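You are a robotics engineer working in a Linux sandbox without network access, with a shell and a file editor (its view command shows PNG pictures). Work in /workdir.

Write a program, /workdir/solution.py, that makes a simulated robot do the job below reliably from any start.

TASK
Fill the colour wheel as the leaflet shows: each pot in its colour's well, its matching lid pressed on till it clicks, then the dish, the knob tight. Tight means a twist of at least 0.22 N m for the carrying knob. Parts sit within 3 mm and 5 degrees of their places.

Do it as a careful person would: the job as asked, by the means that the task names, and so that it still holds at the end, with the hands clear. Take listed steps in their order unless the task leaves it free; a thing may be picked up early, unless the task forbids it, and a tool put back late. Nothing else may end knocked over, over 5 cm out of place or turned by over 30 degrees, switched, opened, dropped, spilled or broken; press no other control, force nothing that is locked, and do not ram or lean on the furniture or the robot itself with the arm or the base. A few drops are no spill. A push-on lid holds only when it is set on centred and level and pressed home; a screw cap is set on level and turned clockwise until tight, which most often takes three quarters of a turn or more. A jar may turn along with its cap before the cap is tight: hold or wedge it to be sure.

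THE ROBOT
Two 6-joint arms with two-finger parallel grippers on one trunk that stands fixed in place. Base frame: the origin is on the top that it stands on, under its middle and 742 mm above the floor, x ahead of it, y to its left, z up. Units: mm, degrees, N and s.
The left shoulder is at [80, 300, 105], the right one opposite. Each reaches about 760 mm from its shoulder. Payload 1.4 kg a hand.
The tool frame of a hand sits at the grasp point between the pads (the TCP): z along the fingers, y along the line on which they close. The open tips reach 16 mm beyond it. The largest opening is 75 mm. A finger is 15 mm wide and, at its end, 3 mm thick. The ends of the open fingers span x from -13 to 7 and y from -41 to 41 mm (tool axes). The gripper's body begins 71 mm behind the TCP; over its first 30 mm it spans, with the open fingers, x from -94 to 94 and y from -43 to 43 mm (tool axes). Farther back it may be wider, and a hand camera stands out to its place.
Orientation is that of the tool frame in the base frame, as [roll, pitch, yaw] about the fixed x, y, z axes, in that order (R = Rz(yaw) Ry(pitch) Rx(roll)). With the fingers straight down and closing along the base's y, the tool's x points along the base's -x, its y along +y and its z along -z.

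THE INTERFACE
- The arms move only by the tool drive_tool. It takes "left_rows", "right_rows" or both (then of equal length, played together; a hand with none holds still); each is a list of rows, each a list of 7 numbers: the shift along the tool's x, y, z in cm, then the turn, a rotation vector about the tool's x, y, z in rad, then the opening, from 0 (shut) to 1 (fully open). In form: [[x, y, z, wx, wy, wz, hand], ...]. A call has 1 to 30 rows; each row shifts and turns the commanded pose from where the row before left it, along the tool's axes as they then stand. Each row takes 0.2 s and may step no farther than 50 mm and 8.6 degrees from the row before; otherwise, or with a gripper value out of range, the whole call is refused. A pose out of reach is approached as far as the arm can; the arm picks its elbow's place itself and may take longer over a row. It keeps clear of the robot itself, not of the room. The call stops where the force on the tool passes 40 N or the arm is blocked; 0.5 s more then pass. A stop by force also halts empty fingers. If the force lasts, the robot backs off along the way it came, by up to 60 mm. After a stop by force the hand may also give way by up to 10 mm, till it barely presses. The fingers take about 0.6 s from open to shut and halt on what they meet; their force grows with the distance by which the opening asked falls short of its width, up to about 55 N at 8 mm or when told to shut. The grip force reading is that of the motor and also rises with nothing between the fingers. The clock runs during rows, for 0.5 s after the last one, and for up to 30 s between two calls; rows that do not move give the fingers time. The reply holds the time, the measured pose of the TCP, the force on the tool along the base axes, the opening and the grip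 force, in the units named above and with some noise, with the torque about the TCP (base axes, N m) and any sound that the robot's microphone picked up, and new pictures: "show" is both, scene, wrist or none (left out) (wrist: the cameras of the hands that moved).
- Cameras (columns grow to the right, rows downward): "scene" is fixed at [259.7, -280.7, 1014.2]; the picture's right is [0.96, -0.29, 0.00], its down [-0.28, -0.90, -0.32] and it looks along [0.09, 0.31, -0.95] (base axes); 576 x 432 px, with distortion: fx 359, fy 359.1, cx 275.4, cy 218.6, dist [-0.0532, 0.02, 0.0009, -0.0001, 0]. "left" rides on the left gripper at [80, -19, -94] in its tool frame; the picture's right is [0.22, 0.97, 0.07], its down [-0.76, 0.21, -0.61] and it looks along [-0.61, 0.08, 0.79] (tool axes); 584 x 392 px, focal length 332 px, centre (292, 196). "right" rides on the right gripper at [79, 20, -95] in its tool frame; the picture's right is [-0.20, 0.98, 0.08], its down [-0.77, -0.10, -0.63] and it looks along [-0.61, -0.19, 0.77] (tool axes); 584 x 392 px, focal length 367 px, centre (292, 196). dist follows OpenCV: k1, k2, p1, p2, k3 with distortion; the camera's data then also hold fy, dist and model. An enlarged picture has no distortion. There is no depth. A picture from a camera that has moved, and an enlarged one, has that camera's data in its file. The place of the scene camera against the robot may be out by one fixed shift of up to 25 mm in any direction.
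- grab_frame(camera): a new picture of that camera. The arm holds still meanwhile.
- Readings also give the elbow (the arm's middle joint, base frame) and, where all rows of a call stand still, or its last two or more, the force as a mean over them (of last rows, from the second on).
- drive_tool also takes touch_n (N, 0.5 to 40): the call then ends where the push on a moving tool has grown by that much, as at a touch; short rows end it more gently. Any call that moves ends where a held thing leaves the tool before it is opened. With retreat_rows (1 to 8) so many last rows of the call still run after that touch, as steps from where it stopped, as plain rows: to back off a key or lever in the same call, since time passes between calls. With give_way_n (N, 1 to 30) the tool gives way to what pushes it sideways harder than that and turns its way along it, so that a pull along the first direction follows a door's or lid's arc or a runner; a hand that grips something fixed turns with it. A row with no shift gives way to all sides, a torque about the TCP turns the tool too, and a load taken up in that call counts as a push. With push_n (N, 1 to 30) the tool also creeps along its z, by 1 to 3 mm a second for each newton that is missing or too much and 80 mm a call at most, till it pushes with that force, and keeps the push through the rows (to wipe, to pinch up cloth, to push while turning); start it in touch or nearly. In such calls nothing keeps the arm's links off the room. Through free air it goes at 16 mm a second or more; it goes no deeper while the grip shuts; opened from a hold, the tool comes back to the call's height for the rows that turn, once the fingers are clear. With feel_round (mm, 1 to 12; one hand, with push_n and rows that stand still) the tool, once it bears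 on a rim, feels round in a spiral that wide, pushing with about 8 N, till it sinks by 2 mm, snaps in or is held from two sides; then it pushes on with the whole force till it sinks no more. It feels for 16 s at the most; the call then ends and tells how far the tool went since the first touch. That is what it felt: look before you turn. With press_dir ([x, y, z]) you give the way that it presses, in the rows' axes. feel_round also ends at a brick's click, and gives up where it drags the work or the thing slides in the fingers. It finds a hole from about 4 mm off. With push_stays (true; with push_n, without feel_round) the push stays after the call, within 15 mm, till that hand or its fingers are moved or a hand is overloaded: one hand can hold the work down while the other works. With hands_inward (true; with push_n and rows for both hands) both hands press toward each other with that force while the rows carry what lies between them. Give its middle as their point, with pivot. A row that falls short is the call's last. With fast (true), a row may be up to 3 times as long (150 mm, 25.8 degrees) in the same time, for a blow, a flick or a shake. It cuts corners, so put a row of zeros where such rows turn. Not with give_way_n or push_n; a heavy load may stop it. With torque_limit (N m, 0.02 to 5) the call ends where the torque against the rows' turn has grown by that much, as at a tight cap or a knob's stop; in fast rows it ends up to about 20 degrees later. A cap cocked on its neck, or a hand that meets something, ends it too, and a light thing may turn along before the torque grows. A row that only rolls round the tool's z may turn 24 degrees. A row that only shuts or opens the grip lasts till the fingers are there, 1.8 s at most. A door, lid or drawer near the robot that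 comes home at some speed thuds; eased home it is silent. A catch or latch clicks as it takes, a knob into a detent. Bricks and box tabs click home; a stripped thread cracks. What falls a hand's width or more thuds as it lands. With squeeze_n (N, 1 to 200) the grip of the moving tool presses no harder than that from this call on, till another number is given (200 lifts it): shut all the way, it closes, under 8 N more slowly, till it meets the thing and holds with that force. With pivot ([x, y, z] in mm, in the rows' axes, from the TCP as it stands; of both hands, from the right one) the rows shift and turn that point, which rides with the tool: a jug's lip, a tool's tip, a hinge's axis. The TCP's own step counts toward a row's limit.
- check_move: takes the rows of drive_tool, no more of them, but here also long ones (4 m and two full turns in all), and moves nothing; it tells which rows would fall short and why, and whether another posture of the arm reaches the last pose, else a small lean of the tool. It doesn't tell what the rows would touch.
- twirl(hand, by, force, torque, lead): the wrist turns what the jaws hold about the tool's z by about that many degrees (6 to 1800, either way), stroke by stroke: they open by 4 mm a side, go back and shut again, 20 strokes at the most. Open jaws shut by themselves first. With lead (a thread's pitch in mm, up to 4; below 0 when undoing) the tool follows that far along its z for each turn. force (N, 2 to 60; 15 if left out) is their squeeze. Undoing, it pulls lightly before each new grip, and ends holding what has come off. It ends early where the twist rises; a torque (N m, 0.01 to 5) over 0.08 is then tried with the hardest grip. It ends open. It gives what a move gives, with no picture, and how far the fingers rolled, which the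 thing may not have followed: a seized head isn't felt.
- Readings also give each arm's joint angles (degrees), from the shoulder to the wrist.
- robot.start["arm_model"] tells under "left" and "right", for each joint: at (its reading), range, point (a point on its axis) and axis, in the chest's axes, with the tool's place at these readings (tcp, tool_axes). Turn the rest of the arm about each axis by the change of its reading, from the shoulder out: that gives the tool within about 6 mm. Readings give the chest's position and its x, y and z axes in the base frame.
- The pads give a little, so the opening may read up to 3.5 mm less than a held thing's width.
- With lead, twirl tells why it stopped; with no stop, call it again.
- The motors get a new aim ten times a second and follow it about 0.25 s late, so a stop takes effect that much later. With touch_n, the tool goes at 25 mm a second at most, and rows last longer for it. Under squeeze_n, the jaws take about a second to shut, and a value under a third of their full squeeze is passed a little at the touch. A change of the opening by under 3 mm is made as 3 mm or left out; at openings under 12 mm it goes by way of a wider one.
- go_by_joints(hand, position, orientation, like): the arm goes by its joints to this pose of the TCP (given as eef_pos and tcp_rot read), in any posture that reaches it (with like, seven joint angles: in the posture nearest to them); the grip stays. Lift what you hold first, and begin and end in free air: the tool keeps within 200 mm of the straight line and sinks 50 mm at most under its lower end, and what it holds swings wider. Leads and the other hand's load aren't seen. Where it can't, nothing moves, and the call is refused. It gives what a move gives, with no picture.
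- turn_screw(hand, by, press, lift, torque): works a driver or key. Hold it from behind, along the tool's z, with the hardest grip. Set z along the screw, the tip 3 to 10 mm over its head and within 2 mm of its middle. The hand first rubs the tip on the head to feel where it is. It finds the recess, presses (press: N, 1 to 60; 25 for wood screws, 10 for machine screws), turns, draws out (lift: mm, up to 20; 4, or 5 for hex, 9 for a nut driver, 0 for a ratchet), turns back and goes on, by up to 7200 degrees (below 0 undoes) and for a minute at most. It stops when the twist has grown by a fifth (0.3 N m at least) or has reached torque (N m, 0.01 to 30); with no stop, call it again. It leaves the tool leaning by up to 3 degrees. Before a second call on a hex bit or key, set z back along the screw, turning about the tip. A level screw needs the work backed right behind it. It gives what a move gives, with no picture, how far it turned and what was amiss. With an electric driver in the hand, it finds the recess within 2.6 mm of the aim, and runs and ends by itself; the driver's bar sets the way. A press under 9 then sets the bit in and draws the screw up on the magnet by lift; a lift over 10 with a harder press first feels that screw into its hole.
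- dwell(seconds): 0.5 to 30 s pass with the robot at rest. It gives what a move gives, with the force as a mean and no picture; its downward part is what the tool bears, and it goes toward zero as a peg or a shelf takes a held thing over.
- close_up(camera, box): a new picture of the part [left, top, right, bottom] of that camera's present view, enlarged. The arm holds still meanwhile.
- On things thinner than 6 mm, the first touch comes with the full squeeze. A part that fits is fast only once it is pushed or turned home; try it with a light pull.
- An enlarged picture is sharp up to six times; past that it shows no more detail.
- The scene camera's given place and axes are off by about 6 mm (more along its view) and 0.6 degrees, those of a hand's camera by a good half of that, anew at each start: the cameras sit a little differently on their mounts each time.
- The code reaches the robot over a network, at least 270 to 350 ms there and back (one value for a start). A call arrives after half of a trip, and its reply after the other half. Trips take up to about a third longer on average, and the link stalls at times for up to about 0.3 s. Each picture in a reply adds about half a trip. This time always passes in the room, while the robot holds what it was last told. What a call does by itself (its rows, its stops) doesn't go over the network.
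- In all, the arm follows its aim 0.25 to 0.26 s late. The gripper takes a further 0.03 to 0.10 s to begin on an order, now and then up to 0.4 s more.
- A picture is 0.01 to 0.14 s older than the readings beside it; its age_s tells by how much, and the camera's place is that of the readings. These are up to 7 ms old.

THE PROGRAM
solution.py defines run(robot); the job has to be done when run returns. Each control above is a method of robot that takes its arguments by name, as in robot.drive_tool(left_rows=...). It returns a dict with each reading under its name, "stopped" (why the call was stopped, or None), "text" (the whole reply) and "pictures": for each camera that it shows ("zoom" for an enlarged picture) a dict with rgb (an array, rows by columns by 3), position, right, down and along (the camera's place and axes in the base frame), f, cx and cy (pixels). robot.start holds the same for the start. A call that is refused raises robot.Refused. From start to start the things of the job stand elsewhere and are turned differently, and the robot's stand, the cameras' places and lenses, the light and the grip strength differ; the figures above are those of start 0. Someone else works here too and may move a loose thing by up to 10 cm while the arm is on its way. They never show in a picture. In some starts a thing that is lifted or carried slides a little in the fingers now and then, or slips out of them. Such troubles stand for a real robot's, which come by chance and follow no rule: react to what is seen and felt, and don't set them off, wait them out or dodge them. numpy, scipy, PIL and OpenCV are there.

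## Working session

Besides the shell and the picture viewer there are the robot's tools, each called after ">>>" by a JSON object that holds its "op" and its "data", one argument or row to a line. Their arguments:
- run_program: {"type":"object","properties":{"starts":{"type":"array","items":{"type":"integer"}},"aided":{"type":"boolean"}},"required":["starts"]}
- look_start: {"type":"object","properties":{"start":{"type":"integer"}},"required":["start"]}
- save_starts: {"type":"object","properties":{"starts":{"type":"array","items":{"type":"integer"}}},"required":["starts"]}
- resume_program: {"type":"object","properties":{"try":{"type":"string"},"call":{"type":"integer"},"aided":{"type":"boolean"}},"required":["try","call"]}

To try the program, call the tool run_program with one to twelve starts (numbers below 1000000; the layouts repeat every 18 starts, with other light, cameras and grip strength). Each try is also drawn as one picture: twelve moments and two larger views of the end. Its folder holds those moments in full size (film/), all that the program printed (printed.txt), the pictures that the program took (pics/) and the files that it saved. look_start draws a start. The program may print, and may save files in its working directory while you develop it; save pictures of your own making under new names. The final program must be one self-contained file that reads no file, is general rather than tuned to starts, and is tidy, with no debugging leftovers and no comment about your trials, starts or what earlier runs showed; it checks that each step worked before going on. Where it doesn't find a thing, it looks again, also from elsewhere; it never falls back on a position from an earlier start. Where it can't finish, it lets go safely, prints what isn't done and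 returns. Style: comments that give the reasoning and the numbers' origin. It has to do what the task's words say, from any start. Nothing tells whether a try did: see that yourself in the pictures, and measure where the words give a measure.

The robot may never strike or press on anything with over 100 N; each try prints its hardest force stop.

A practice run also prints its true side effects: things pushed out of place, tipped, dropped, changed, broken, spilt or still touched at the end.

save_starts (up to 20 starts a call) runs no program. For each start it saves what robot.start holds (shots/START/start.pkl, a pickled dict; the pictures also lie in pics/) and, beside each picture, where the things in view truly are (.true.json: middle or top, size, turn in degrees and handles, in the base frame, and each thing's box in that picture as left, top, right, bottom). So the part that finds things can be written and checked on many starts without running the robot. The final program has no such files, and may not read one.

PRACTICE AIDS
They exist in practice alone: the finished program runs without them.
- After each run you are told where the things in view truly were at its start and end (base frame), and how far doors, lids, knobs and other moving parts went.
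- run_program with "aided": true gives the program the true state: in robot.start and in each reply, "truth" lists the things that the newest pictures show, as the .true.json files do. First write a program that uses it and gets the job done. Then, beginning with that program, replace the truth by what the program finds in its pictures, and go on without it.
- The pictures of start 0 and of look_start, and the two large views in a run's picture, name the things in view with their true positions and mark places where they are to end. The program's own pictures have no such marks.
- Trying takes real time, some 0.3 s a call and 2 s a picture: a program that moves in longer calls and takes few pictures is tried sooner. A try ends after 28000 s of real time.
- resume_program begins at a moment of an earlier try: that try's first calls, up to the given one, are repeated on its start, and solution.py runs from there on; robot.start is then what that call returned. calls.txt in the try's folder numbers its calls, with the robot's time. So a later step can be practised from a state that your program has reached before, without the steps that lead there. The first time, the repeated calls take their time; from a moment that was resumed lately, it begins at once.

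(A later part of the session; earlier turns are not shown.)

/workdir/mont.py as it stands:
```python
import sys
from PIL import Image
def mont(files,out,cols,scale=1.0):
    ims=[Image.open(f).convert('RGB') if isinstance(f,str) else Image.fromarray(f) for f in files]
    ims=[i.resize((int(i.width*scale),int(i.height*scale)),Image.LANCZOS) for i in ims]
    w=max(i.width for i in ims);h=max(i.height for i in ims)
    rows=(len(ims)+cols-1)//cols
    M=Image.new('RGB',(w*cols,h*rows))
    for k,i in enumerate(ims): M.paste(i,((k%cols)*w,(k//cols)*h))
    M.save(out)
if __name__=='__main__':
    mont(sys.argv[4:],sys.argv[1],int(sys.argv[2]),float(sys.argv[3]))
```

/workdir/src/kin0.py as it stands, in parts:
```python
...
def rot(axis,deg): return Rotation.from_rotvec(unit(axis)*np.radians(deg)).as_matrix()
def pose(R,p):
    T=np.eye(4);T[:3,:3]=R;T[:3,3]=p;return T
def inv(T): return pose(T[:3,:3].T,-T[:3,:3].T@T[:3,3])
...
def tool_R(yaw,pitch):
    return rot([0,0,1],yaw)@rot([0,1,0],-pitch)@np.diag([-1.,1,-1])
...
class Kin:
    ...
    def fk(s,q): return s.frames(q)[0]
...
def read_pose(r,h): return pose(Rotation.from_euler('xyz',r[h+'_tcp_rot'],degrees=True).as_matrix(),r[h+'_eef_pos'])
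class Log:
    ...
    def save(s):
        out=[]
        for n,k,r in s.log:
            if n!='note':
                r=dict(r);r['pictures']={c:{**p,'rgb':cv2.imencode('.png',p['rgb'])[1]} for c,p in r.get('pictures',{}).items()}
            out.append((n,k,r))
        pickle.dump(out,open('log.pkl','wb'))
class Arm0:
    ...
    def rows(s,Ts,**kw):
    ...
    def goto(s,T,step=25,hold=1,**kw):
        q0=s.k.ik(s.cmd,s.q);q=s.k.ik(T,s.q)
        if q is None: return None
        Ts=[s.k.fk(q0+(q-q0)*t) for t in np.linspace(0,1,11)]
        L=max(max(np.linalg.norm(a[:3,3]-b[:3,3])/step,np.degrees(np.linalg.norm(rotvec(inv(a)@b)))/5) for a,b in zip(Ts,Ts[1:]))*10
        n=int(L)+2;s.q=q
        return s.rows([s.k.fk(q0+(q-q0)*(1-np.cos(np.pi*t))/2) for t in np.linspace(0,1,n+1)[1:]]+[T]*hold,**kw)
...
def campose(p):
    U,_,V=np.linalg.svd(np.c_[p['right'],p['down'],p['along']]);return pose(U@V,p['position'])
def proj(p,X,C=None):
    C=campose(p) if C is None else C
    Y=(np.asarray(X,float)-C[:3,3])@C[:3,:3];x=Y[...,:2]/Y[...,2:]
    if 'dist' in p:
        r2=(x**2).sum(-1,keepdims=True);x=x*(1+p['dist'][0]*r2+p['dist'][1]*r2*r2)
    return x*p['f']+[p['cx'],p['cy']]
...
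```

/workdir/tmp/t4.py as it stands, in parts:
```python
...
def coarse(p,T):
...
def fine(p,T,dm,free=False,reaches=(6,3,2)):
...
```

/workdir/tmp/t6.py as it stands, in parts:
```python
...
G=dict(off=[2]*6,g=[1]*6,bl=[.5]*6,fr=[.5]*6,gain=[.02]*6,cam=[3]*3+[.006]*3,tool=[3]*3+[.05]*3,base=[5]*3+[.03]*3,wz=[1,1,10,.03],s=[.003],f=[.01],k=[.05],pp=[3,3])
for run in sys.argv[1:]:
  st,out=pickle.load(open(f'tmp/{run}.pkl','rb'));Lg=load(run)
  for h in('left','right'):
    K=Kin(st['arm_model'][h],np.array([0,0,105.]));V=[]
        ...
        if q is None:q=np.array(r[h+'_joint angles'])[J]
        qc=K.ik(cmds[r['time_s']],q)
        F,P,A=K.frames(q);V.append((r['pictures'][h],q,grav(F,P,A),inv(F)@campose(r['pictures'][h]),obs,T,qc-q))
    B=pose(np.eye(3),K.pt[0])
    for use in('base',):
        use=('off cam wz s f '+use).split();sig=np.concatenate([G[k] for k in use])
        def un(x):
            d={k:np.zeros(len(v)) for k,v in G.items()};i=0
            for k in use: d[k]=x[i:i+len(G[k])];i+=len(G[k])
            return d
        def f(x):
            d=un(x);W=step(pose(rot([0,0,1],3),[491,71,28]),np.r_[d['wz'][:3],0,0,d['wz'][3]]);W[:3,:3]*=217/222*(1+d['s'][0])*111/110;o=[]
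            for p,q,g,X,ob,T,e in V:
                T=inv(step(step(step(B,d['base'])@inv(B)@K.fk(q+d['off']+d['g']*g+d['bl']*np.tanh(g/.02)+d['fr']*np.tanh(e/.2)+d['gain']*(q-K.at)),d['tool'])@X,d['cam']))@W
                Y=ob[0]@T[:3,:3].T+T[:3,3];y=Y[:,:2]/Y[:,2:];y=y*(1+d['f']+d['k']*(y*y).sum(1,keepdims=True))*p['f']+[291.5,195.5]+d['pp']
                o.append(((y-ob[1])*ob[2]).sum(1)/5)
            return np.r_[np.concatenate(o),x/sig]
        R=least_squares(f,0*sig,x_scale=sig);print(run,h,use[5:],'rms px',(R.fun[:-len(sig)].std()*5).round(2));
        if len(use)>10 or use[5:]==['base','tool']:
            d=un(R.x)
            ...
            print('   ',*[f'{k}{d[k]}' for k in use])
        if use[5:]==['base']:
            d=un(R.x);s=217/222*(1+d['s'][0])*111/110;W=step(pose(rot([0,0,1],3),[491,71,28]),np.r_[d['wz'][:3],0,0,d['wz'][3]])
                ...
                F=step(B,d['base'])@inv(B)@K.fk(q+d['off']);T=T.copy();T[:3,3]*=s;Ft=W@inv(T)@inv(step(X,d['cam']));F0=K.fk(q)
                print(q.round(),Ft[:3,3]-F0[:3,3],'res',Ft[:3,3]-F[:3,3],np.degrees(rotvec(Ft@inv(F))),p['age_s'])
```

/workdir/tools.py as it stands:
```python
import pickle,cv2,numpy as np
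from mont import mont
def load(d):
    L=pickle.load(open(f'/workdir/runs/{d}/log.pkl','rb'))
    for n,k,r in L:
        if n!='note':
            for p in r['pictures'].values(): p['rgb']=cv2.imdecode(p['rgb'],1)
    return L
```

View /workdir/tmp/a.png

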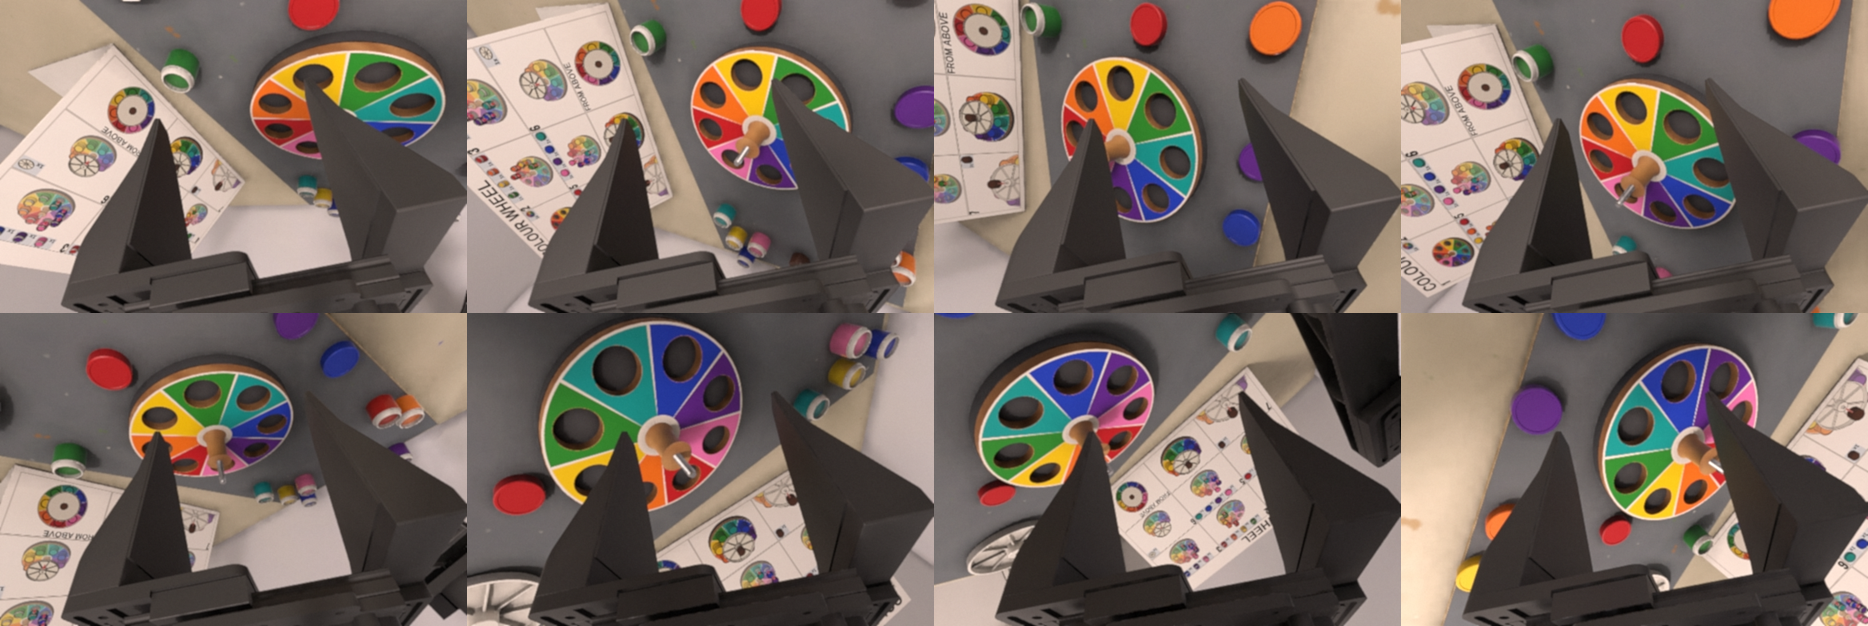

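```bash
cd /workdir; sed "s/for p,q,g,X,ob,T,e in V:\$/&/; 0,/for p,q,g,X,ob,T,e in V:/s//for p,q,g,X,ob,T,e in V[:11]:/; s/for h in('left','right')/for h in('right',)/; s/use\[5:\]==\['base','tool'\]/1/" tmp/t6.py > tmp/t7.py; export OMP_NUM_THREADS=1; python3 tmp/t7.py 006_start28 006_start10; python3 -c "
from tools import *
for n,k,r in load('006_start28')[-12:]:
    if n!='note': print([l for l in r['text'].split('\n') if not l.startswith(('left_','right_','chest','left joints','right joints'))],r['right_ft_force'],r['left_ft_force'],r['chest position'])
"
```

```text
006_start28 right ['base'] rms px 0.72
    off[-0.31  0.14  1.49  2.88  0.93 -0.96] cam[-3.43  0.96 -3.52  0.14 -0.3  -0.19] wz[-0.47 -0.32  3.78 -0.01] s[-0.57] f[-0.62] base[11.33  8.57 -0.94 -0.12 -0.87 -0.23]
[  21.   17.   82.   58.   68. -101.] [-46.18 155.92 -97.97] res [ 120.44  207.39 -358.51] [ 2.32 67.11 23.35] 0.094
[ 40.   8.  95.  31. 104. -97.] [ -18.    116.37 -171.4 ] res [ 175.38  161.42 -415.4 ] [ 1.15 69.88 15.3 ] 0.106
[ 47.  14.  79.  76. 111. -94.] [   7.79  101.75 -154.79] res [ 168.23  136.41 -344.68] [ 5.23 69.84  7.59] 0.114
[ 55.   9.  96.  59. 123. -82.] [  35.8    99.62 -153.8 ] res [ 170.25  137.35 -340.85] [ 7.54 70.16  8.26] 0.102
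[ 31.   6.  93.  48.  85. -77.] [  -3.61  161.77 -119.64] res [ 160.31  206.33 -344.85] [ 6.35 67.12 24.78] 0.106
[ 59.  21.  74.  55. 134. -74.] [  40.3    71.03 -189.85] res [ 210.25  103.27 -382.25] [ 7.69 70.48 12.54] 0.104
[ 28.  25.  66.  62.  93. -44.] [   9.7   183.12 -109.78] res [ 199.49  233.91 -375.57] [16.32 58.93 30.03] 0.123
[ 49.  29.  53.  79. 121. -40.] [  48.88  129.85 -165.83] res [ 235.31  163.26 -368.15] [15.58 65.14 24.28] 0.096
[ 64.  33.  64.  84. 130. -38.] [  80.7    83.7  -151.68] res [ 190.43  116.88 -319.76] [15.67 68.3  15.17] 0.1
[ 52.  25.  75.  67. 123. -37.] [  61.75  125.14 -130.83] res [ 190.15  169.22 -338.09] [16.05 65.59 23.27] 0.097
[ 40.  19.  69.  73.  83. -12.] [ 103.01  138.26 -102.19] res [ 227.18  172.1  -264.11] [22.02 51.09 28.63] 0.1
[38. 50. 26. 80. 71. 46.] [ 115.5    26.69 -107.29] res [ 225.55   72.42 -313.97] [19.72 32.84 18.84] 0.106
[ 60.  50.  21.  75. 108.  80.] [161.78 -67.47 -96.96] res [ 238.43  -28.67 -250.61] [ 9.54 28.72 20.78] 0.105
[47. 18. 83. 50. 82. 91.] [ 167.49  -25.21 -106.99] res [ 230.55   15.6  -257.12] [ 8.97 27.2  12.16] 0.108
006_start10 right ['base'] rms px 0.66
    off[-0.31  0.94  1.36  1.88  0.82 -1.37] cam[-1.92 -1.72 -0.85 -0.14 -0.07 -0.04] wz[-0.19 -0.12 -6.39 -0.01] s[-0.11] f[0.11] base[ 4.67  3.13  1.6  -0.71 -0.6  -0.23]
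[ 62.  39.  57.  74. 129. -55.] [ 21.71 -13.68 -46.08] res [ -7.96  17.54 -22.68] [35.04 33.57  5.46] 0.041
[ 29.   5.  99.  40.  59. -46.] [  3.24  23.08 -49.27] res [  5.99  39.03 -61.9 ] [33.09 40.57 12.77] 0.039
[ 32.  33.  54.  70.  75. -46.] [ -3.48  12.57 -49.9 ] res [  8.14  28.49 -91.38] [34.42 41.12 11.  ] 0.021
[ 31.  19.  75.  75.  54. -41.] [  1.52  20.83 -41.74] res [  0.56  25.74 -20.62] [34.67 41.65 15.39] 0.045
[ 31.  39.  39.  79.  85. -27.] [ -2.31  16.32 -51.2 ] res [  28.25   14.19 -106.91] [37.71 42.89 10.91] 0.046
[ 40.  19.  69.  74.  83. -12.] [ 10.19  15.19 -49.9 ] res [ 16.07  13.39 -30.72] [38.38 43.06 11.69] 0.027
[ 51.  10.  85.  56. 106.  -8.] [ 20.14  10.56 -53.35] res [ 15.35  18.51 -26.74] [38.57 42.72  9.69] 0.029
[32. 19. 68. 68. 65.  7.] [  9.3   23.21 -47.74] res [ 15.52  13.18 -11.32] [40.68 42.91 16.15] 0.028
[ 61.  34.  43.  78. 103.  22.] [ 25.39   2.09 -55.07] res [-26.39  24.5   67.51] [40.47 43.29 12.26] 0.029
[40. 15. 74. 64. 86. 22.] [ 17.12  18.24 -51.77] res [ 16.37  17.66 -13.4 ] [42.52 42.9  15.07] 0.031
[39. 40. 36. 79. 83. 27.] [ 10.29  13.48 -51.85] res [ -1.6   25.48 -16.6 ] [43.28 42.51 15.6 ] 0.023
[ 62.  44.  30.  85. 110.  35.] [ 28.83  -1.33 -54.01] res [-37.54  37.72  69.61] [42.19 43.08 12.97] 0.014
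[ 41.  22.  67.  50.  92. 101.] [ 26.54   5.65 -55.86] res [16.22  6.97  2.56] [45.84 32.79 20.85] 0.034
[ 17.   9. 108.  42.  47. 105.] [ 25.28  26.92 -45.06] res [ 24.18  42.09 -49.29] [48.28 28.89 14.75] 0.023
['time_s: 94.2'] [1.5, 1.3, 1.4] [2.8, -0.4, 1.4] [0.0, -0.1, 105.0]
['time_s: 98.1'] [-0.4, 0.3, -2.3] [2.7, -0.4, 1.4] [0.0, -0.1, 105.0]
['time_s: 102.4'] [-3.3, -2.5, -1.8] [3.2, -0.3, 2.3] [0.0, -0.1, 105.0]
['time_s: 105.5'] [-1.4, -3.1, -0.8] [1.2, -0.8, 1.7] [0.0, -0.1, 105.0]
['time_s: 108.7'] [2.9, 4.0, 0.5] [2.4, 0.2, 1.5] [0.0, -0.1, 105.0]
['time_s: 113.6'] [3.1, -0.4, 1.4] [2.0, -1.4, 0.3] [0.0, -0.1, 105.0]
```

```bash
cd /workdir; sed -i "s/d\[k\]=x\[i:i+len(G\[k\])\];/d[k]=x[i:i+len(G[k])].copy();/" tmp/t7.py tmp/t6.py; sed -i "s/print(q.round(),Ft.*/Wm=F@step(X,d['cam'])@T;print(q.round(),'wheel seen at',Wm[:3,3],np.degrees(rotvec(Wm)))/" tmp/t7.py; export OMP_NUM_THREADS=1; python3 tmp/t7.py 006_start28
```

```text
006_start28 right ['base'] rms px 0.72
    off[-0.31  0.14  1.49  2.88  0.93 -0.96] cam[-3.43  0.96 -3.52  0.14 -0.3  -0.19] wz[-0.47 -0.32  3.78 -0.01] s[-0.57] f[-0.62] base[11.33  8.57 -0.94 -0.12 -0.87 -0.23]
[  21.   17.   82.   58.   68. -101.] wheel seen at [488.8   74.91  29.85] [0.2  0.12 2.51]
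[ 40.   8.  95.  31. 104. -97.] wheel seen at [490.58  72.67  30.07] [ 0.09 -0.07  2.21]
[ 47.  14.  79.  76. 111. -94.] wheel seen at [490.74  72.05  29.3 ] [-0.18  0.19  2.25]
[ 55.   9.  96.  59. 123. -82.] wheel seen at [490.54  71.42  31.27] [-0.04  0.04  2.2 ]
[ 31.   6.  93.  48.  85. -77.] wheel seen at [491.72  71.64  30.26] [ 0.17 -0.02  2.01]
[ 59.  21.  74.  55. 134. -74.] wheel seen at [491.11  71.79  30.04] [0.1  0.1  2.23]
[ 28.  25.  66.  62.  93. -44.] wheel seen at [491.81  72.05  30.2 ] [ 0.05 -0.04  1.94]
[ 49.  29.  53.  79. 121. -40.] wheel seen at [490.71  72.69  30.61] [-0.11  0.03  2.23]
[ 64.  33.  64.  84. 130. -38.] wheel seen at [490.38  70.7   30.19] [-0.27  0.31  2.26]
[ 52.  25.  75.  67. 123. -37.] wheel seen at [492.44  70.55  31.18] [ 0.08 -0.04  1.98]
[ 40.  19.  69.  73.  83. -12.] wheel seen at [492.04  72.25  31.18] [0.25 0.08 1.89]
[38. 50. 26. 80. 71. 46.] wheel seen at [502.4   73.05  38.91] [ 0.27 -0.65  1.69]
[ 60.  50.  21.  75. 108.  80.] wheel seen at [495.08  74.99  35.26] [ 0.21 -0.17  1.85]
[47. 18. 83. 50. 82. 91.] wheel seen at [492.76  71.39  31.92] [0.22 0.08 1.82]
```

```bash
cd /workdir; cat > exp/e3.py <<'E'
def run(robot):
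    robot=Log(robot)
    try: go(robot)
    finally: robot.save()
def go(robot):
    w=[t for t in robot.start['truth'] if t['name']=='red pot lid'][0]['centre']
    W=np.array([491,71,25.]) if abs(w[0]-475)<2 else np.array([446,104,30.])
    rng=np.random.default_rng(1)
    A={h:Arm0(robot,h) for h in ('left','right')}
    for a in A.values(): a.goto(a.k.fk(a.k.at+[0,-45,40,-15,0,0]))
    for h,a in A.items():
        p=robot.start['pictures'][h];X=inv(read_pose(robot.start,h))@campose(p)
        ring=W+np.array([[np.cos(t),np.sin(t),0] for t in np.arange(8)*np.pi/4])*80
        Q=[]
        while len(Q)<45:
            q=rng.uniform([5,-10,2,20,40,-112],[70,90,110,86,140,112]);T=a.k.fk(q);C=T@X
            if not 125<T[2,3]<220 or C[2,3]<160 or (T@[-95,0,-45,1])[2]<140 or np.linalg.norm(C[:3,3]-W)>300 or (W-C[:3,3])@C[:3,2]<100 or T[0,3]>W[0]+70: continue
            u=proj(p,ring,C)
            if u.min()<-40 or u[:,0].max()>620 or u[:,1].max()>300: continue
            Q.append(q)
        first=True
        while Q:
            q=Q.pop(int(np.argmin([np.linalg.norm((q-a.q)*[1,1,1,.5,.5,.2]) for q in Q])))
            q0=a.q
            if min(a.k.fk(q0+(q-q0)*t)[2,3] for t in np.linspace(0,1,9))<122: a.goto(a.k.fk((q+q0)/2-[0,12,0,0,0,0]))
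            r=a.goto(a.k.fk(q),hold=2,show='wrist')
            if r['stopped']: print(r['stopped'])
        yaw=-25 if h=='left' else 35
        a.goto(pose(tool_R(yaw,45),W+[30,0,200]),hold=2)
        for g in (1,.55,.2,0,1):
            a.g=g;r=a.rows([a.cmd]*3,show='wrist');T=read_pose(r,h)
            for sg in (-1,1):
                u=proj(r['pictures'][h],(T@[0,sg*g*38,5,1])[:3]);robot.close_up(camera=h,box=[int(u[0]-75),int(u[1]-50),int(u[0]+75),int(u[1]+50)])
        a.goto(a.k.fk(a.k.at+[0,-45,40,-15,0,0]))
E
cat src/kin0.py exp/e3.py > solution.py
```

```text
(no output)
```

>>> {"op": "run_program", "data": {
  "starts": [28,35],
  "aided": true
}}

```text
start 28: the program crashed; ended at 137 s after 40 calls; force stops 0; side effects: none; picture: runs/007_start28/film.png
truly, at the start (base frame, mm): red paint pot middle [331.0, 268.0, 22.0], turned -77.0 degrees; orange paint pot middle [310.0, 305.0, 22.0], turned -178.0 degrees; yellow paint pot middle [592.0, 368.0, 22.0], turned 160.0 degrees; green paint pot middle [636.0, -65.0, 22.0], turned -78.0 degrees; teal paint pot middle [604.0, 297.0, 22.0], turned 24.0 degrees; purple paint pot middle [368.0, 451.0, 22.0], turned 110.0 degrees; pink paint pot middle [539.0, 365.0, 22.0], turned -172.0 degrees; mixing dish middle [589.0, -218.0, 16.0], turned -138.0 degrees; red pot lid middle [475.0, -73.0, 11.0], turned -83.0 degrees; green pot lid middle [314.0, -295.0, 7.0], turned 4.0 degrees; teal pot lid middle [388.0, -318.0, 11.0], turned -162.0 degrees; blue pot lid middle [325.0, 131.0, 11.0], turned 147.0 degrees; purple pot lid middle [325.0, 43.0, 11.0], turned 125.0 degrees; pink pot lid middle [447.0, -299.0, 11.0], turned 62.0 degrees; carrying knob middle [459.0, 387.0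, 18.0], turned -76.0 degrees; wheel base middle [491.0, 71.0, 53.0], turned -87.0 degrees
truly, at the end (base frame, mm): red paint pot middle [331.0, 268.0, 22.0], turned -77.0 degrees; orange paint pot middle [310.0, 305.0, 22.0], turned -178.0 degrees; yellow paint pot middle [592.0, 368.0, 22.0], turned 160.0 degrees; green paint pot middle [636.0, -65.0, 22.0], turned -78.0 degrees; teal paint pot middle [604.0, 297.0, 22.0], turned 24.0 degrees; blue paint pot middle [581.0, 436.0, 22.0], turned 62.0 degrees; pink paint pot middle [539.0, 365.0, 22.0], turned -172.0 degrees; mixing dish middle [589.0, -218.0, 16.0], turned -138.0 degrees; red pot lid middle [475.0, -73.0, 11.0], turned -83.0 degrees; yellow pot lid middle [334.0, -149.0, 11.0], turned -30.0 degrees; green pot lid middle [314.0, -295.0, 7.0], turned 4.0 degrees; teal pot lid middle [388.0, -318.0, 11.0], turned -162.0 degrees; blue pot lid middle [325.0, 131.0, 11.0], turned 147.0 degrees; purple pot lid middle [325.0, 43.0, 11.0], turned 125.0 degrees; pink pot lid middle [447.0, -299.0, 11.0], turned 62.0 degrees; wheel base middle [491.0, 71.0, 53.0], turned -87.0 degrees
Traceback (most recent call last):
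  File "solution.py", line 87, in run
    try: go(robot)
         ~~^^^^^^^
  File "solution.py", line 111, in go
    if r['stopped']: print(r['stopped'])
       ~^^^^^^^^^^^
TypeError: 'NoneType' object is not subscriptable

start 35: the program crashed; ended at 124 s after 40 calls; force stops 0; side effects: none; picture: runs/007_start35/film.png
truly, at the start (base frame, mm): red paint pot middle [603.0, 131.0, 28.0], turned 55.0 degrees; yellow paint pot middle [549.0, 302.0, 28.0], turned -37.0 degrees; teal paint pot middle [293.0, 228.0, 28.0], turned -107.0 degrees; blue paint pot middle [313.0, 310.0, 28.0], turned -125.0 degrees; purple paint pot middle [229.0, 464.0, 16.0], turned -131.0 degrees; pink paint pot middle [480.0, 266.0, 28.0], turned 95.0 degrees; mixing dish middle [623.0, -186.0, 21.0], turned 129.0 degrees; red pot lid middle [413.0, -182.0, 16.0], turned 144.0 degrees; orange pot lid middle [366.0, -251.0, 16.0], turned -16.0 degrees; yellow pot lid middle [478.0, -130.0, 16.0], turned 1.0 degrees; green pot lid middle [374.0, -115.0, 16.0], turned 165.0 degrees; teal pot lid middle [277.0, 64.0, 16.0], turned 46.0 degrees; purple pot lid middle [352.0, -187.0, 16.0], turned 147.0 degrees; pink pot lid middle [469.0, -250.0, 16.0], turned -153.0 degrees; carrying knob middle [203.0, 369.0, 23.0], turned -170.0 degrees; wheel base middle [446.0, 104.0, 59.0], turned -77.0 degrees
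truly, at the end (base frame, mm): red paint pot middle [603.0, 131.0, 28.0], turned 55.0 degrees; yellow paint pot middle [549.0, 302.0, 28.0], turned -37.0 degrees; green paint pot middle [584.0, -15.0, 28.0], turned 102.0 degrees; teal paint pot middle [293.0, 228.0, 28.0], turned -107.0 degrees; blue paint pot middle [313.0, 310.0, 28.0], turned -125.0 degrees; purple paint pot middle [229.0, 464.0, 16.0], turned -131.0 degrees; mixing dish middle [623.0, -186.0, 21.0], turned 129.0 degrees; red pot lid middle [413.0, -182.0, 16.0], turned 144.0 degrees; orange pot lid middle [366.0, -251.0, 16.0], turned -16.0 degrees; yellow pot lid middle [478.0, -130.0, 16.0], turned 1.0 degrees; green pot lid middle [374.0, -115.0, 16.0], turned 165.0 degrees; teal pot lid middle [277.0, 64.0, 16.0], turned 46.0 degrees; purple pot lid middle [352.0, -187.0, 16.0], turned 147.0 degrees; pink pot lid middle [469.0, -250.0, 16.0], turned -153.0 degrees; carrying knob middle [203.0, 369.0, 23.0], turned -170.0 degrees; wheel base middle [446.0, 104.0, 59.0], turned -77.0 degrees
Traceback (most recent call last):
  File "solution.py", line 87, in run
    try: go(robot)
         ~~^^^^^^^
  File "solution.py", line 111, in go
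    if r['stopped']: print(r['stopped'])
       ~^^^^^^^^^^^
TypeError: 'NoneType' object is not subscriptable
```

```bash
cd /workdir; sed -i 's/\[5,-10,2,20,40,-112\],\[70,90,110,86,140,112\]/[5,-10,7,20,40,-112],[70,90,110,85,140,112]/; s/len(Q)<45/len(Q)<40/' exp/e3.py; cat src/kin0.py exp/e3.py > solution.py
```

```text
(no output)
```

>>> {"op": "run_program", "data": {
  "starts": [28,35],
  "aided": true
}}

```text
start 28: the program crashed; ended at 251 s after 81 calls; force stops 0; side effects: none; picture: runs/008_start28/film.png
truly, at the start (base frame, mm): red paint pot middle [331.0, 268.0, 22.0], turned -77.0 degrees; orange paint pot middle [310.0, 305.0, 22.0], turned -178.0 degrees; yellow paint pot middle [592.0, 368.0, 22.0], turned 160.0 degrees; green paint pot middle [636.0, -65.0, 22.0], turned -78.0 degrees; teal paint pot middle [604.0, 297.0, 22.0], turned 24.0 degrees; purple paint pot middle [368.0, 451.0, 22.0], turned 110.0 degrees; pink paint pot middle [539.0, 365.0, 22.0], turned -172.0 degrees; mixing dish middle [589.0, -218.0, 16.0], turned -138.0 degrees; red pot lid middle [475.0, -73.0, 11.0], turned -83.0 degrees; green pot lid middle [314.0, -295.0, 7.0], turned 4.0 degrees; teal pot lid middle [388.0, -318.0, 11.0], turned -162.0 degrees; blue pot lid middle [325.0, 131.0, 11.0], turned 147.0 degrees; purple pot lid middle [325.0, 43.0, 11.0], turned 125.0 degrees; pink pot lid middle [447.0, -299.0, 11.0], turned 62.0 degrees; carrying knob middle [459.0, 387.0, 18.0], turned -76.0 degrees; wheel base middle [491.0, 71.0, 53.0], turned -87.0 degrees
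truly, at the end (base frame, mm): red paint pot middle [331.0, 268.0, 22.0], turned -77.0 degrees; orange paint pot middle [310.0, 305.0, 22.0], turned -178.0 degrees; yellow paint pot middle [592.0, 368.0, 22.0], turned 160.0 degrees; green paint pot middle [636.0, -65.0, 22.0], turned -78.0 degrees; teal paint pot middle [604.0, 297.0, 22.0], turned 24.0 degrees; blue paint pot middle [581.0, 436.0, 22.0], turned 62.0 degrees; pink paint pot middle [539.0, 365.0, 22.0], turned -172.0 degrees; mixing dish middle [589.0, -218.0, 16.0], turned -138.0 degrees; red pot lid middle [475.0, -73.0, 11.0], turned -83.0 degrees; yellow pot lid middle [334.0, -149.0, 11.0], turned -30.0 degrees; green pot lid middle [314.0, -295.0, 7.0], turned 4.0 degrees; teal pot lid middle [388.0, -318.0, 11.0], turned -162.0 degrees; blue pot lid middle [325.0, 131.0, 11.0], turned 147.0 degrees; purple pot lid middle [325.0, 43.0, 11.0], turned 125.0 degrees; pink pot lid middle [447.0, -299.0, 11.0], turned 62.0 degrees; carrying knob middle [459.0, 387.0, 18.0], turned -76.0 degrees
Traceback (most recent call last):
  File "solution.py", line 87, in run
    try: go(robot)
         ~~^^^^^^^
  File "solution.py", line 111, in go
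    if r['stopped']: print(r['stopped'])
       ~^^^^^^^^^^^
TypeError: 'NoneType' object is not subscriptable

start 35: the program crashed; ended at 257 s after 91 calls; force stops 0; side effects: none; picture: runs/008_start35/film.png
truly, at the start (base frame, mm): red paint pot middle [603.0, 131.0, 28.0], turned 55.0 degrees; yellow paint pot middle [549.0, 302.0, 28.0], turned -37.0 degrees; teal paint pot middle [293.0, 228.0, 28.0], turned -107.0 degrees; blue paint pot middle [313.0, 310.0, 28.0], turned -125.0 degrees; purple paint pot middle [229.0, 464.0, 16.0], turned -131.0 degrees; pink paint pot middle [480.0, 266.0, 28.0], turned 95.0 degrees; mixing dish middle [623.0, -186.0, 21.0], turned 129.0 degrees; red pot lid middle [413.0, -182.0, 16.0], turned 144.0 degrees; orange pot lid middle [366.0, -251.0, 16.0], turned -16.0 degrees; yellow pot lid middle [478.0, -130.0, 16.0], turned 1.0 degrees; green pot lid middle [374.0, -115.0, 16.0], turned 165.0 degrees; teal pot lid middle [277.0, 64.0, 16.0], turned 46.0 degrees; purple pot lid middle [352.0, -187.0, 16.0], turned 147.0 degrees; pink pot lid middle [469.0, -250.0, 16.0], turned -153.0 degrees; carrying knob middle [203.0, 369.0, 23.0], turned -170.0 degrees; wheel base middle [446.0, 104.0, 59.0], turned -77.0 degrees
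truly, at the end (base frame, mm): red paint pot middle [603.0, 131.0, 28.0], turned 55.0 degrees; orange paint pot middle [497.0, 412.0, 28.0], turned -110.0 degrees; yellow paint pot middle [549.0, 302.0, 28.0], turned -37.0 degrees; green paint pot middle [584.0, -15.0, 28.0], turned 102.0 degrees; teal paint pot middle [293.0, 228.0, 28.0], turned -107.0 degrees; purple paint pot middle [229.0, 464.0, 16.0], turned -131.0 degrees; pink paint pot middle [480.0, 266.0, 28.0], turned 95.0 degrees; mixing dish middle [623.0, -186.0, 21.0], turned 129.0 degrees; red pot lid middle [413.0, -182.0, 16.0], turned 144.0 degrees; orange pot lid middle [366.0, -251.0, 16.0], turned -16.0 degrees; yellow pot lid middle [478.0, -130.0, 16.0], turned 1.0 degrees; green pot lid middle [374.0, -115.0, 16.0], turned 165.0 degrees; teal pot lid middle [277.0, 64.0, 16.0], turned 46.0 degrees; blue pot lid middle [309.0, 13.0, 16.0], turned -99.0 degrees; purple pot lid middle [352.0, -187.0, 16.0], turned 147.0 degrees; pink pot lid middle [469.0, -250.0, 16.0], turned -153.0 degrees
Traceback (most recent call last):
  File "solution.py", line 87, in run
    try: go(robot)
         ~~^^^^^^^
  File "solution.py", line 111, in go
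    if r['stopped']: print(r['stopped'])
       ~^^^^^^^^^^^
TypeError: 'NoneType' object is not subscriptable
```

```bash
cd /workdir; cat > tmp/t8.py <<'E'
import sys;sys.path[:0]=['/workdir','/workdir/src','/workdir/tmp']
from t4 import *
run=sys.argv[1]
L=load(run);W=pose(rot([0,0,1],3),[491,71,30]) if '28' in run else pose(rot([0,0,1],13),[446,104,35]);out=[]
for n,kw,r in L[1:]:
    if n=='note' or not r['pictures']: continue
    (c,p),=r['pictures'].items()
    if c=='zoom': continue
    T=coarse(p,inv(campose(p))@W);T,dm,fr,sd,obs=fine(p,T,[81,21.1,108.9],False)
    if fr>.55: out.append((c,r,T,obs))
    else: print('bad',fr)
pickle.dump((L[0][2],out),open(f'tmp/{run}.pkl','wb'));print(len(out))
E
export OMP_NUM_THREADS=1; python3 tmp/t8.py 008_start28 & python3 tmp/t8.py 008_start35; wait
sed -i "s/pose(rot(\[0,0,1\],3),\[491,71,28\])/W0/g; s/217\/222/S0/g; s/^for run in sys.argv\[1:\]:/&\n  W0,S0=(pose(rot([0,0,1],13),[446,104,33]),221\/222) if '35' in run else (pose(rot([0,0,1],3),[491,71,28]),217\/222)/; s/for h in('left','right')/for h in('left',)/; s/for use in('base',):/for use in('base','base fr','base fr g','base fr gain','base tool g gain fr bl k pp'):/; s/qc=K.ik(cmds\[r\['time_s'\]\],q)/&\n        if qc is None: continue/; s/if use\[5:\]==\['base'\]:/if use[5:]==['base'] and '28' in run:/; s/,p\['age_s'\]//" tmp/t6.py; python3 tmp/t6.py 008_start28 008_start35
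```

```text
bad 0.026442307692307692
bad 0.0
bad 0.040865384615384616
bad 0.04326923076923077
bad 0.0
bad 0.2764423076923077
bad 0.4543269230769231
59
bad 0.03365384615384615
bad 0.07211538461538461
bad 0.040865384615384616
bad 0.019230769230769232
bad 0.06009615384615385
70
008_start28 left ['base'] rms px 1.46
[ 16.  -0. 105.  51.  54. -44.] [-2.76  0.2   3.11] res [-0.88  2.17  0.82] [ 0.3  -0.19  0.38]
[ 19.   3. 109.  27.  89. -52.] [-4.01 -1.02  8.95] res [-0.99  2.08  1.12] [0.06 0.26 0.31]
[  31.   10.  104.   27.   92. -107.] [-5.72 -3.53  9.88] res [0.6  1.4  1.76] [0.1  0.14 0.4 ]
[ 26.   7.  96.  50.  92. -84.] [-4.12 -5.24  7.14] res [-1.17 -0.17  1.59] [ 0.14  0.14 -0.1 ]
[ 23.  13.  91.  46.  91. -26.] [-3.59 -3.64  5.87] res [-1.93  0.86  1.63] [ 0.2   0.16 -0.08]
[ 21.  14.  84.  57.  75. -29.] [-2.71 -3.46  4.04] res [-1.55  0.69  1.5 ] [0.2  0.01 0.02]
[ 18.  17.  82.  72.  63. -41.] [-2.04 -2.7  -0.18] res [-1.46  0.26  1.18] [ 0.19 -0.19 -0.15]
[ 18.  15.  86.  66.  51. -32.] [-3.23 -2.38 -0.61] res [-1.25  0.14  0.38] [ 0.3  -0.18 -0.19]
[ 12.  15.  86.  51.  73. -61.] [-2.06 -2.    6.49] res [-1.44  0.4   1.2 ] [ 0.21  0.21 -0.02]
[ 22.  22.  76.  78.  72. -63.] [-0.11 -1.9  -0.46] res [0.31 2.12 1.42] [ 0.21 -0.17  0.18]
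[ 25.  22.  68.  82.  65. -47.] [-1.57 -2.99 -0.99] res [-0.23  2.01  0.87] [ 0.25 -0.15  0.06]
[  21.   25.   68.   67.   77. -100.] [-2.32 -5.27  6.68] res [-0.69 -0.39  2.07] [0.2  0.01 0.02]
[ 21.  26.  73.  72.  91. -93.] [-0.57 -2.84  3.57] res [-0.01  1.59  1.64] [-0.03  0.02  0.11]
[ 33.  19.  82.  70.  98. -94.] [-3.2  -6.06  3.02] res [-0.33  0.48  1.84] [0.06 0.13 0.14]
[ 40.  17.  94.  48. 133. -20.] [-7.47 -4.25  2.77] res [-1.48  2.09  1.9 ] [-0.09  0.51  0.19]
[37. 22. 77. 56. 90. 46.] [-6.63 -8.19  3.35] res [-2.09 -0.85  2.03] [-0.03 -0.01 -0.16]
[36. 24. 76. 54. 91. 76.] [-7.2  -8.38  4.09] res [-2.04 -1.36  1.73] [-0.07  0.02 -0.25]
[ 44.  25.  76.  54. 108.  88.] [-7.38 -9.08  4.47] res [-0.87 -0.69  2.11] [-0.24  0.09 -0.07]
[ 42.  27.  67.  63. 109.  48.] [ -8.03 -10.07   2.98] res [-2.79 -1.11  2.03] [-0.27  0.31 -0.14]
[ 48.  34.  57.  84. 117. 100.] [ -7.23 -10.47   0.21] res [-1.19 -0.54  2.16] [-0.35  0.19 -0.08]
[ 43.  38.  51.  69. 115.  98.] [ -8.77 -11.32   3.82] res [-2.38 -2.    1.45] [-0.07  0.15 -0.27]
[ 52.  37.  56.  81. 124.  14.] [-7.9  -9.2  -2.48] res [-0.68  0.24  2.03] [-0.25  0.41  0.27]
[ 53.  31.  72.  75. 127. -62.] [-8.49 -8.16 -0.99] res [ 0.44 -0.07  1.89] [0.11 0.22 0.4 ]
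[ 29.  34.  55.  79.  91. -11.] [-3.28 -6.54  0.3 ] res [-1.82 -0.12  1.66] [ 0.1   0.13 -0.2 ]
[24. 35. 51. 80. 92. -4.] [-2.85 -5.39  1.01] res [-2.22  0.33  1.28] [-0.13  0.27 -0.22]
[21. 32. 54. 84. 85.  7.] [-2.32 -4.04 -0.52] res [-2.1   0.58  1.02] [ 0.11  0.11 -0.28]
[21. 42. 49. 80. 80. 77.] [-2.5  -3.17  0.82] res [-0.75  1.36  1.09] [ 0.11 -0.12  0.14]
[27. 41. 43. 81. 72. 66.] [-4.23 -4.81 -0.26] res [-0.56  1.05  0.44] [ 0.09 -0.02  0.27]
[21. 46. 41. 77. 63. 39.] [-3.82 -6.31 -1.89] res [-0.74 -1.98 -1.06] [ 0.19  0.07 -0.19]
[11. 51. 32. 78. 55. 61.] [-0.46 -6.06 -2.77] res [ 3.   -3.58 -3.78] [ 0.16  0.45 -0.5 ]
[10. 51. 36. 85. 57. 73.] [-0.71 -5.52 -4.  ] res [ 2.11 -3.67 -3.56] [ 0.13  0.42 -0.5 ]
[10. 37. 64. 57. 44. 62.] [-5.43 -0.47  0.21] res [ 0.22  1.14 -0.53] [ 0.17 -0.04  0.37]
[10. 26. 83. 46. 51. 90.] [-6.99 -2.8   2.99] res [-1.52 -1.51  0.13] [ 0.19 -0.24  0.08]
[ 14.  21.  85.  46.  62. 109.] [-5.48 -2.22  4.92] res [-0.37  0.01  0.38] [ 0.22 -0.26  0.28]
[16. 19. 81. 48. 71. 97.] [-4.95 -2.57  6.25] res [-0.49  0.5   0.76] [ 0.1  -0.09  0.37]
[21. 15. 87. 45. 71. 55.] [-4.98 -2.63  4.85] res [-0.92  1.19  1.04] [0.12 0.07 0.3 ]
[25. 19. 79. 68. 91. 53.] [-3.38 -4.53  1.94] res [-2.01  0.48  1.87] [-0.27  0.02  0.12]
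[34. 17. 86. 59. 94. 93.] [-5.18 -6.47  3.49] res [-1.23  0.07  1.65] [-0.14  0.01  0.06]
[30.  5. 99. 38. 79. 17.] [-5.65 -4.65  5.05] res [-1.36  0.61  0.89] [0.17 0.07 0.16]
[  13.   45.   43.   79.   73. -102.] [ 0.96 -3.77  2.73] res [ 0.65 -0.55 -0.74] [ 0.42  0.14 -0.08]
008_start28 left ['base', 'fr'] rms px 1.21
008_start28 left ['base', 'fr', 'g'] rms px 1.04
008_start28 left ['base', 'fr', 'gain'] rms px 1.05
008_start28 left ['base', 'tool', 'g', 'gain', 'fr', 'bl', 'k', 'pp'] rms px 0.98
    off[ 0.27 -1.76  1.27 -2.43  0.23  0.04] cam[ 0.48  2.16 -3.06 -0.1   0.01  0.01] wz[ 0.26 -0.13  6.97 -0.01] s[-0.96] f[-0.6] base[-6.72  2.85 -1.74  0.39 -0.86 -0.2 ] tool[ 0.65  0.17 -3.51  0.03  0.09 -0.2 ] g[ 0.    0.13 -0.2   0.38 -2.94 -0.01] gain[ 0.62  1.24  0.75 -0.21 -3.04  0.01] fr[-0.27 -0.04 -0.01 -0.04 -0.07 -0.04] bl[ 0.   -0.11  0.08 -0.15  0.15 -0.09] k[0.12] pp[-0.26 -2.08]
008_start35 left ['base'] rms px 1.1
008_start35 left ['base', 'fr'] rms px 0.87
008_start35 left ['base', 'fr', 'g'] rms px 0.85
008_start35 left ['base', 'fr', 'gain'] rms px 0.86
008_start35 left ['base', 'tool', 'g', 'gain', 'fr', 'bl', 'k', 'pp'] rms px 0.79
    off[-0.5   1.46 -0.56  1.   -0.46  0.57] cam[ 0.5  -1.97 -1.33  0.05  0.02  0.01] wz[-0.22  0.14  1.94  0.01] s[0.11] f[-0.15] base[ 6.24 -2.25 -0.48 -0.21 -1.57  0.36] tool[ 2.4   0.06  0.27 -0.27  0.08 -1.22] g[ 0.    0.04  0.11  0.5  -1.9   0.  ] gain[-0.12  0.31  0.95  1.09 -2.27 -0.04] fr[-0.15 -0.11 -0.06 -0.01 -0.05 -0.  ] bl[ 0.    0.09 -0.03  1.17  0.12  0.01] k[0.16] pp[ 0.28 -0.06]
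numpy/_core/_methods.py:222: RuntimeWarning: Degrees of freedom <= 0 for slice
  ret = _var(a, axis=axis, dtype=dtype, out=out, ddof=ddof,
numpy/_core/_methods.py:180: RuntimeWarning: invalid value encountered in divide
  arrmean = um.true_divide(arrmean, div, out=arrmean,
numpy/_core/_methods.py:214: RuntimeWarning: invalid value encountered in scalar divide
  ret = ret.dtype.type(ret / rcount)
```

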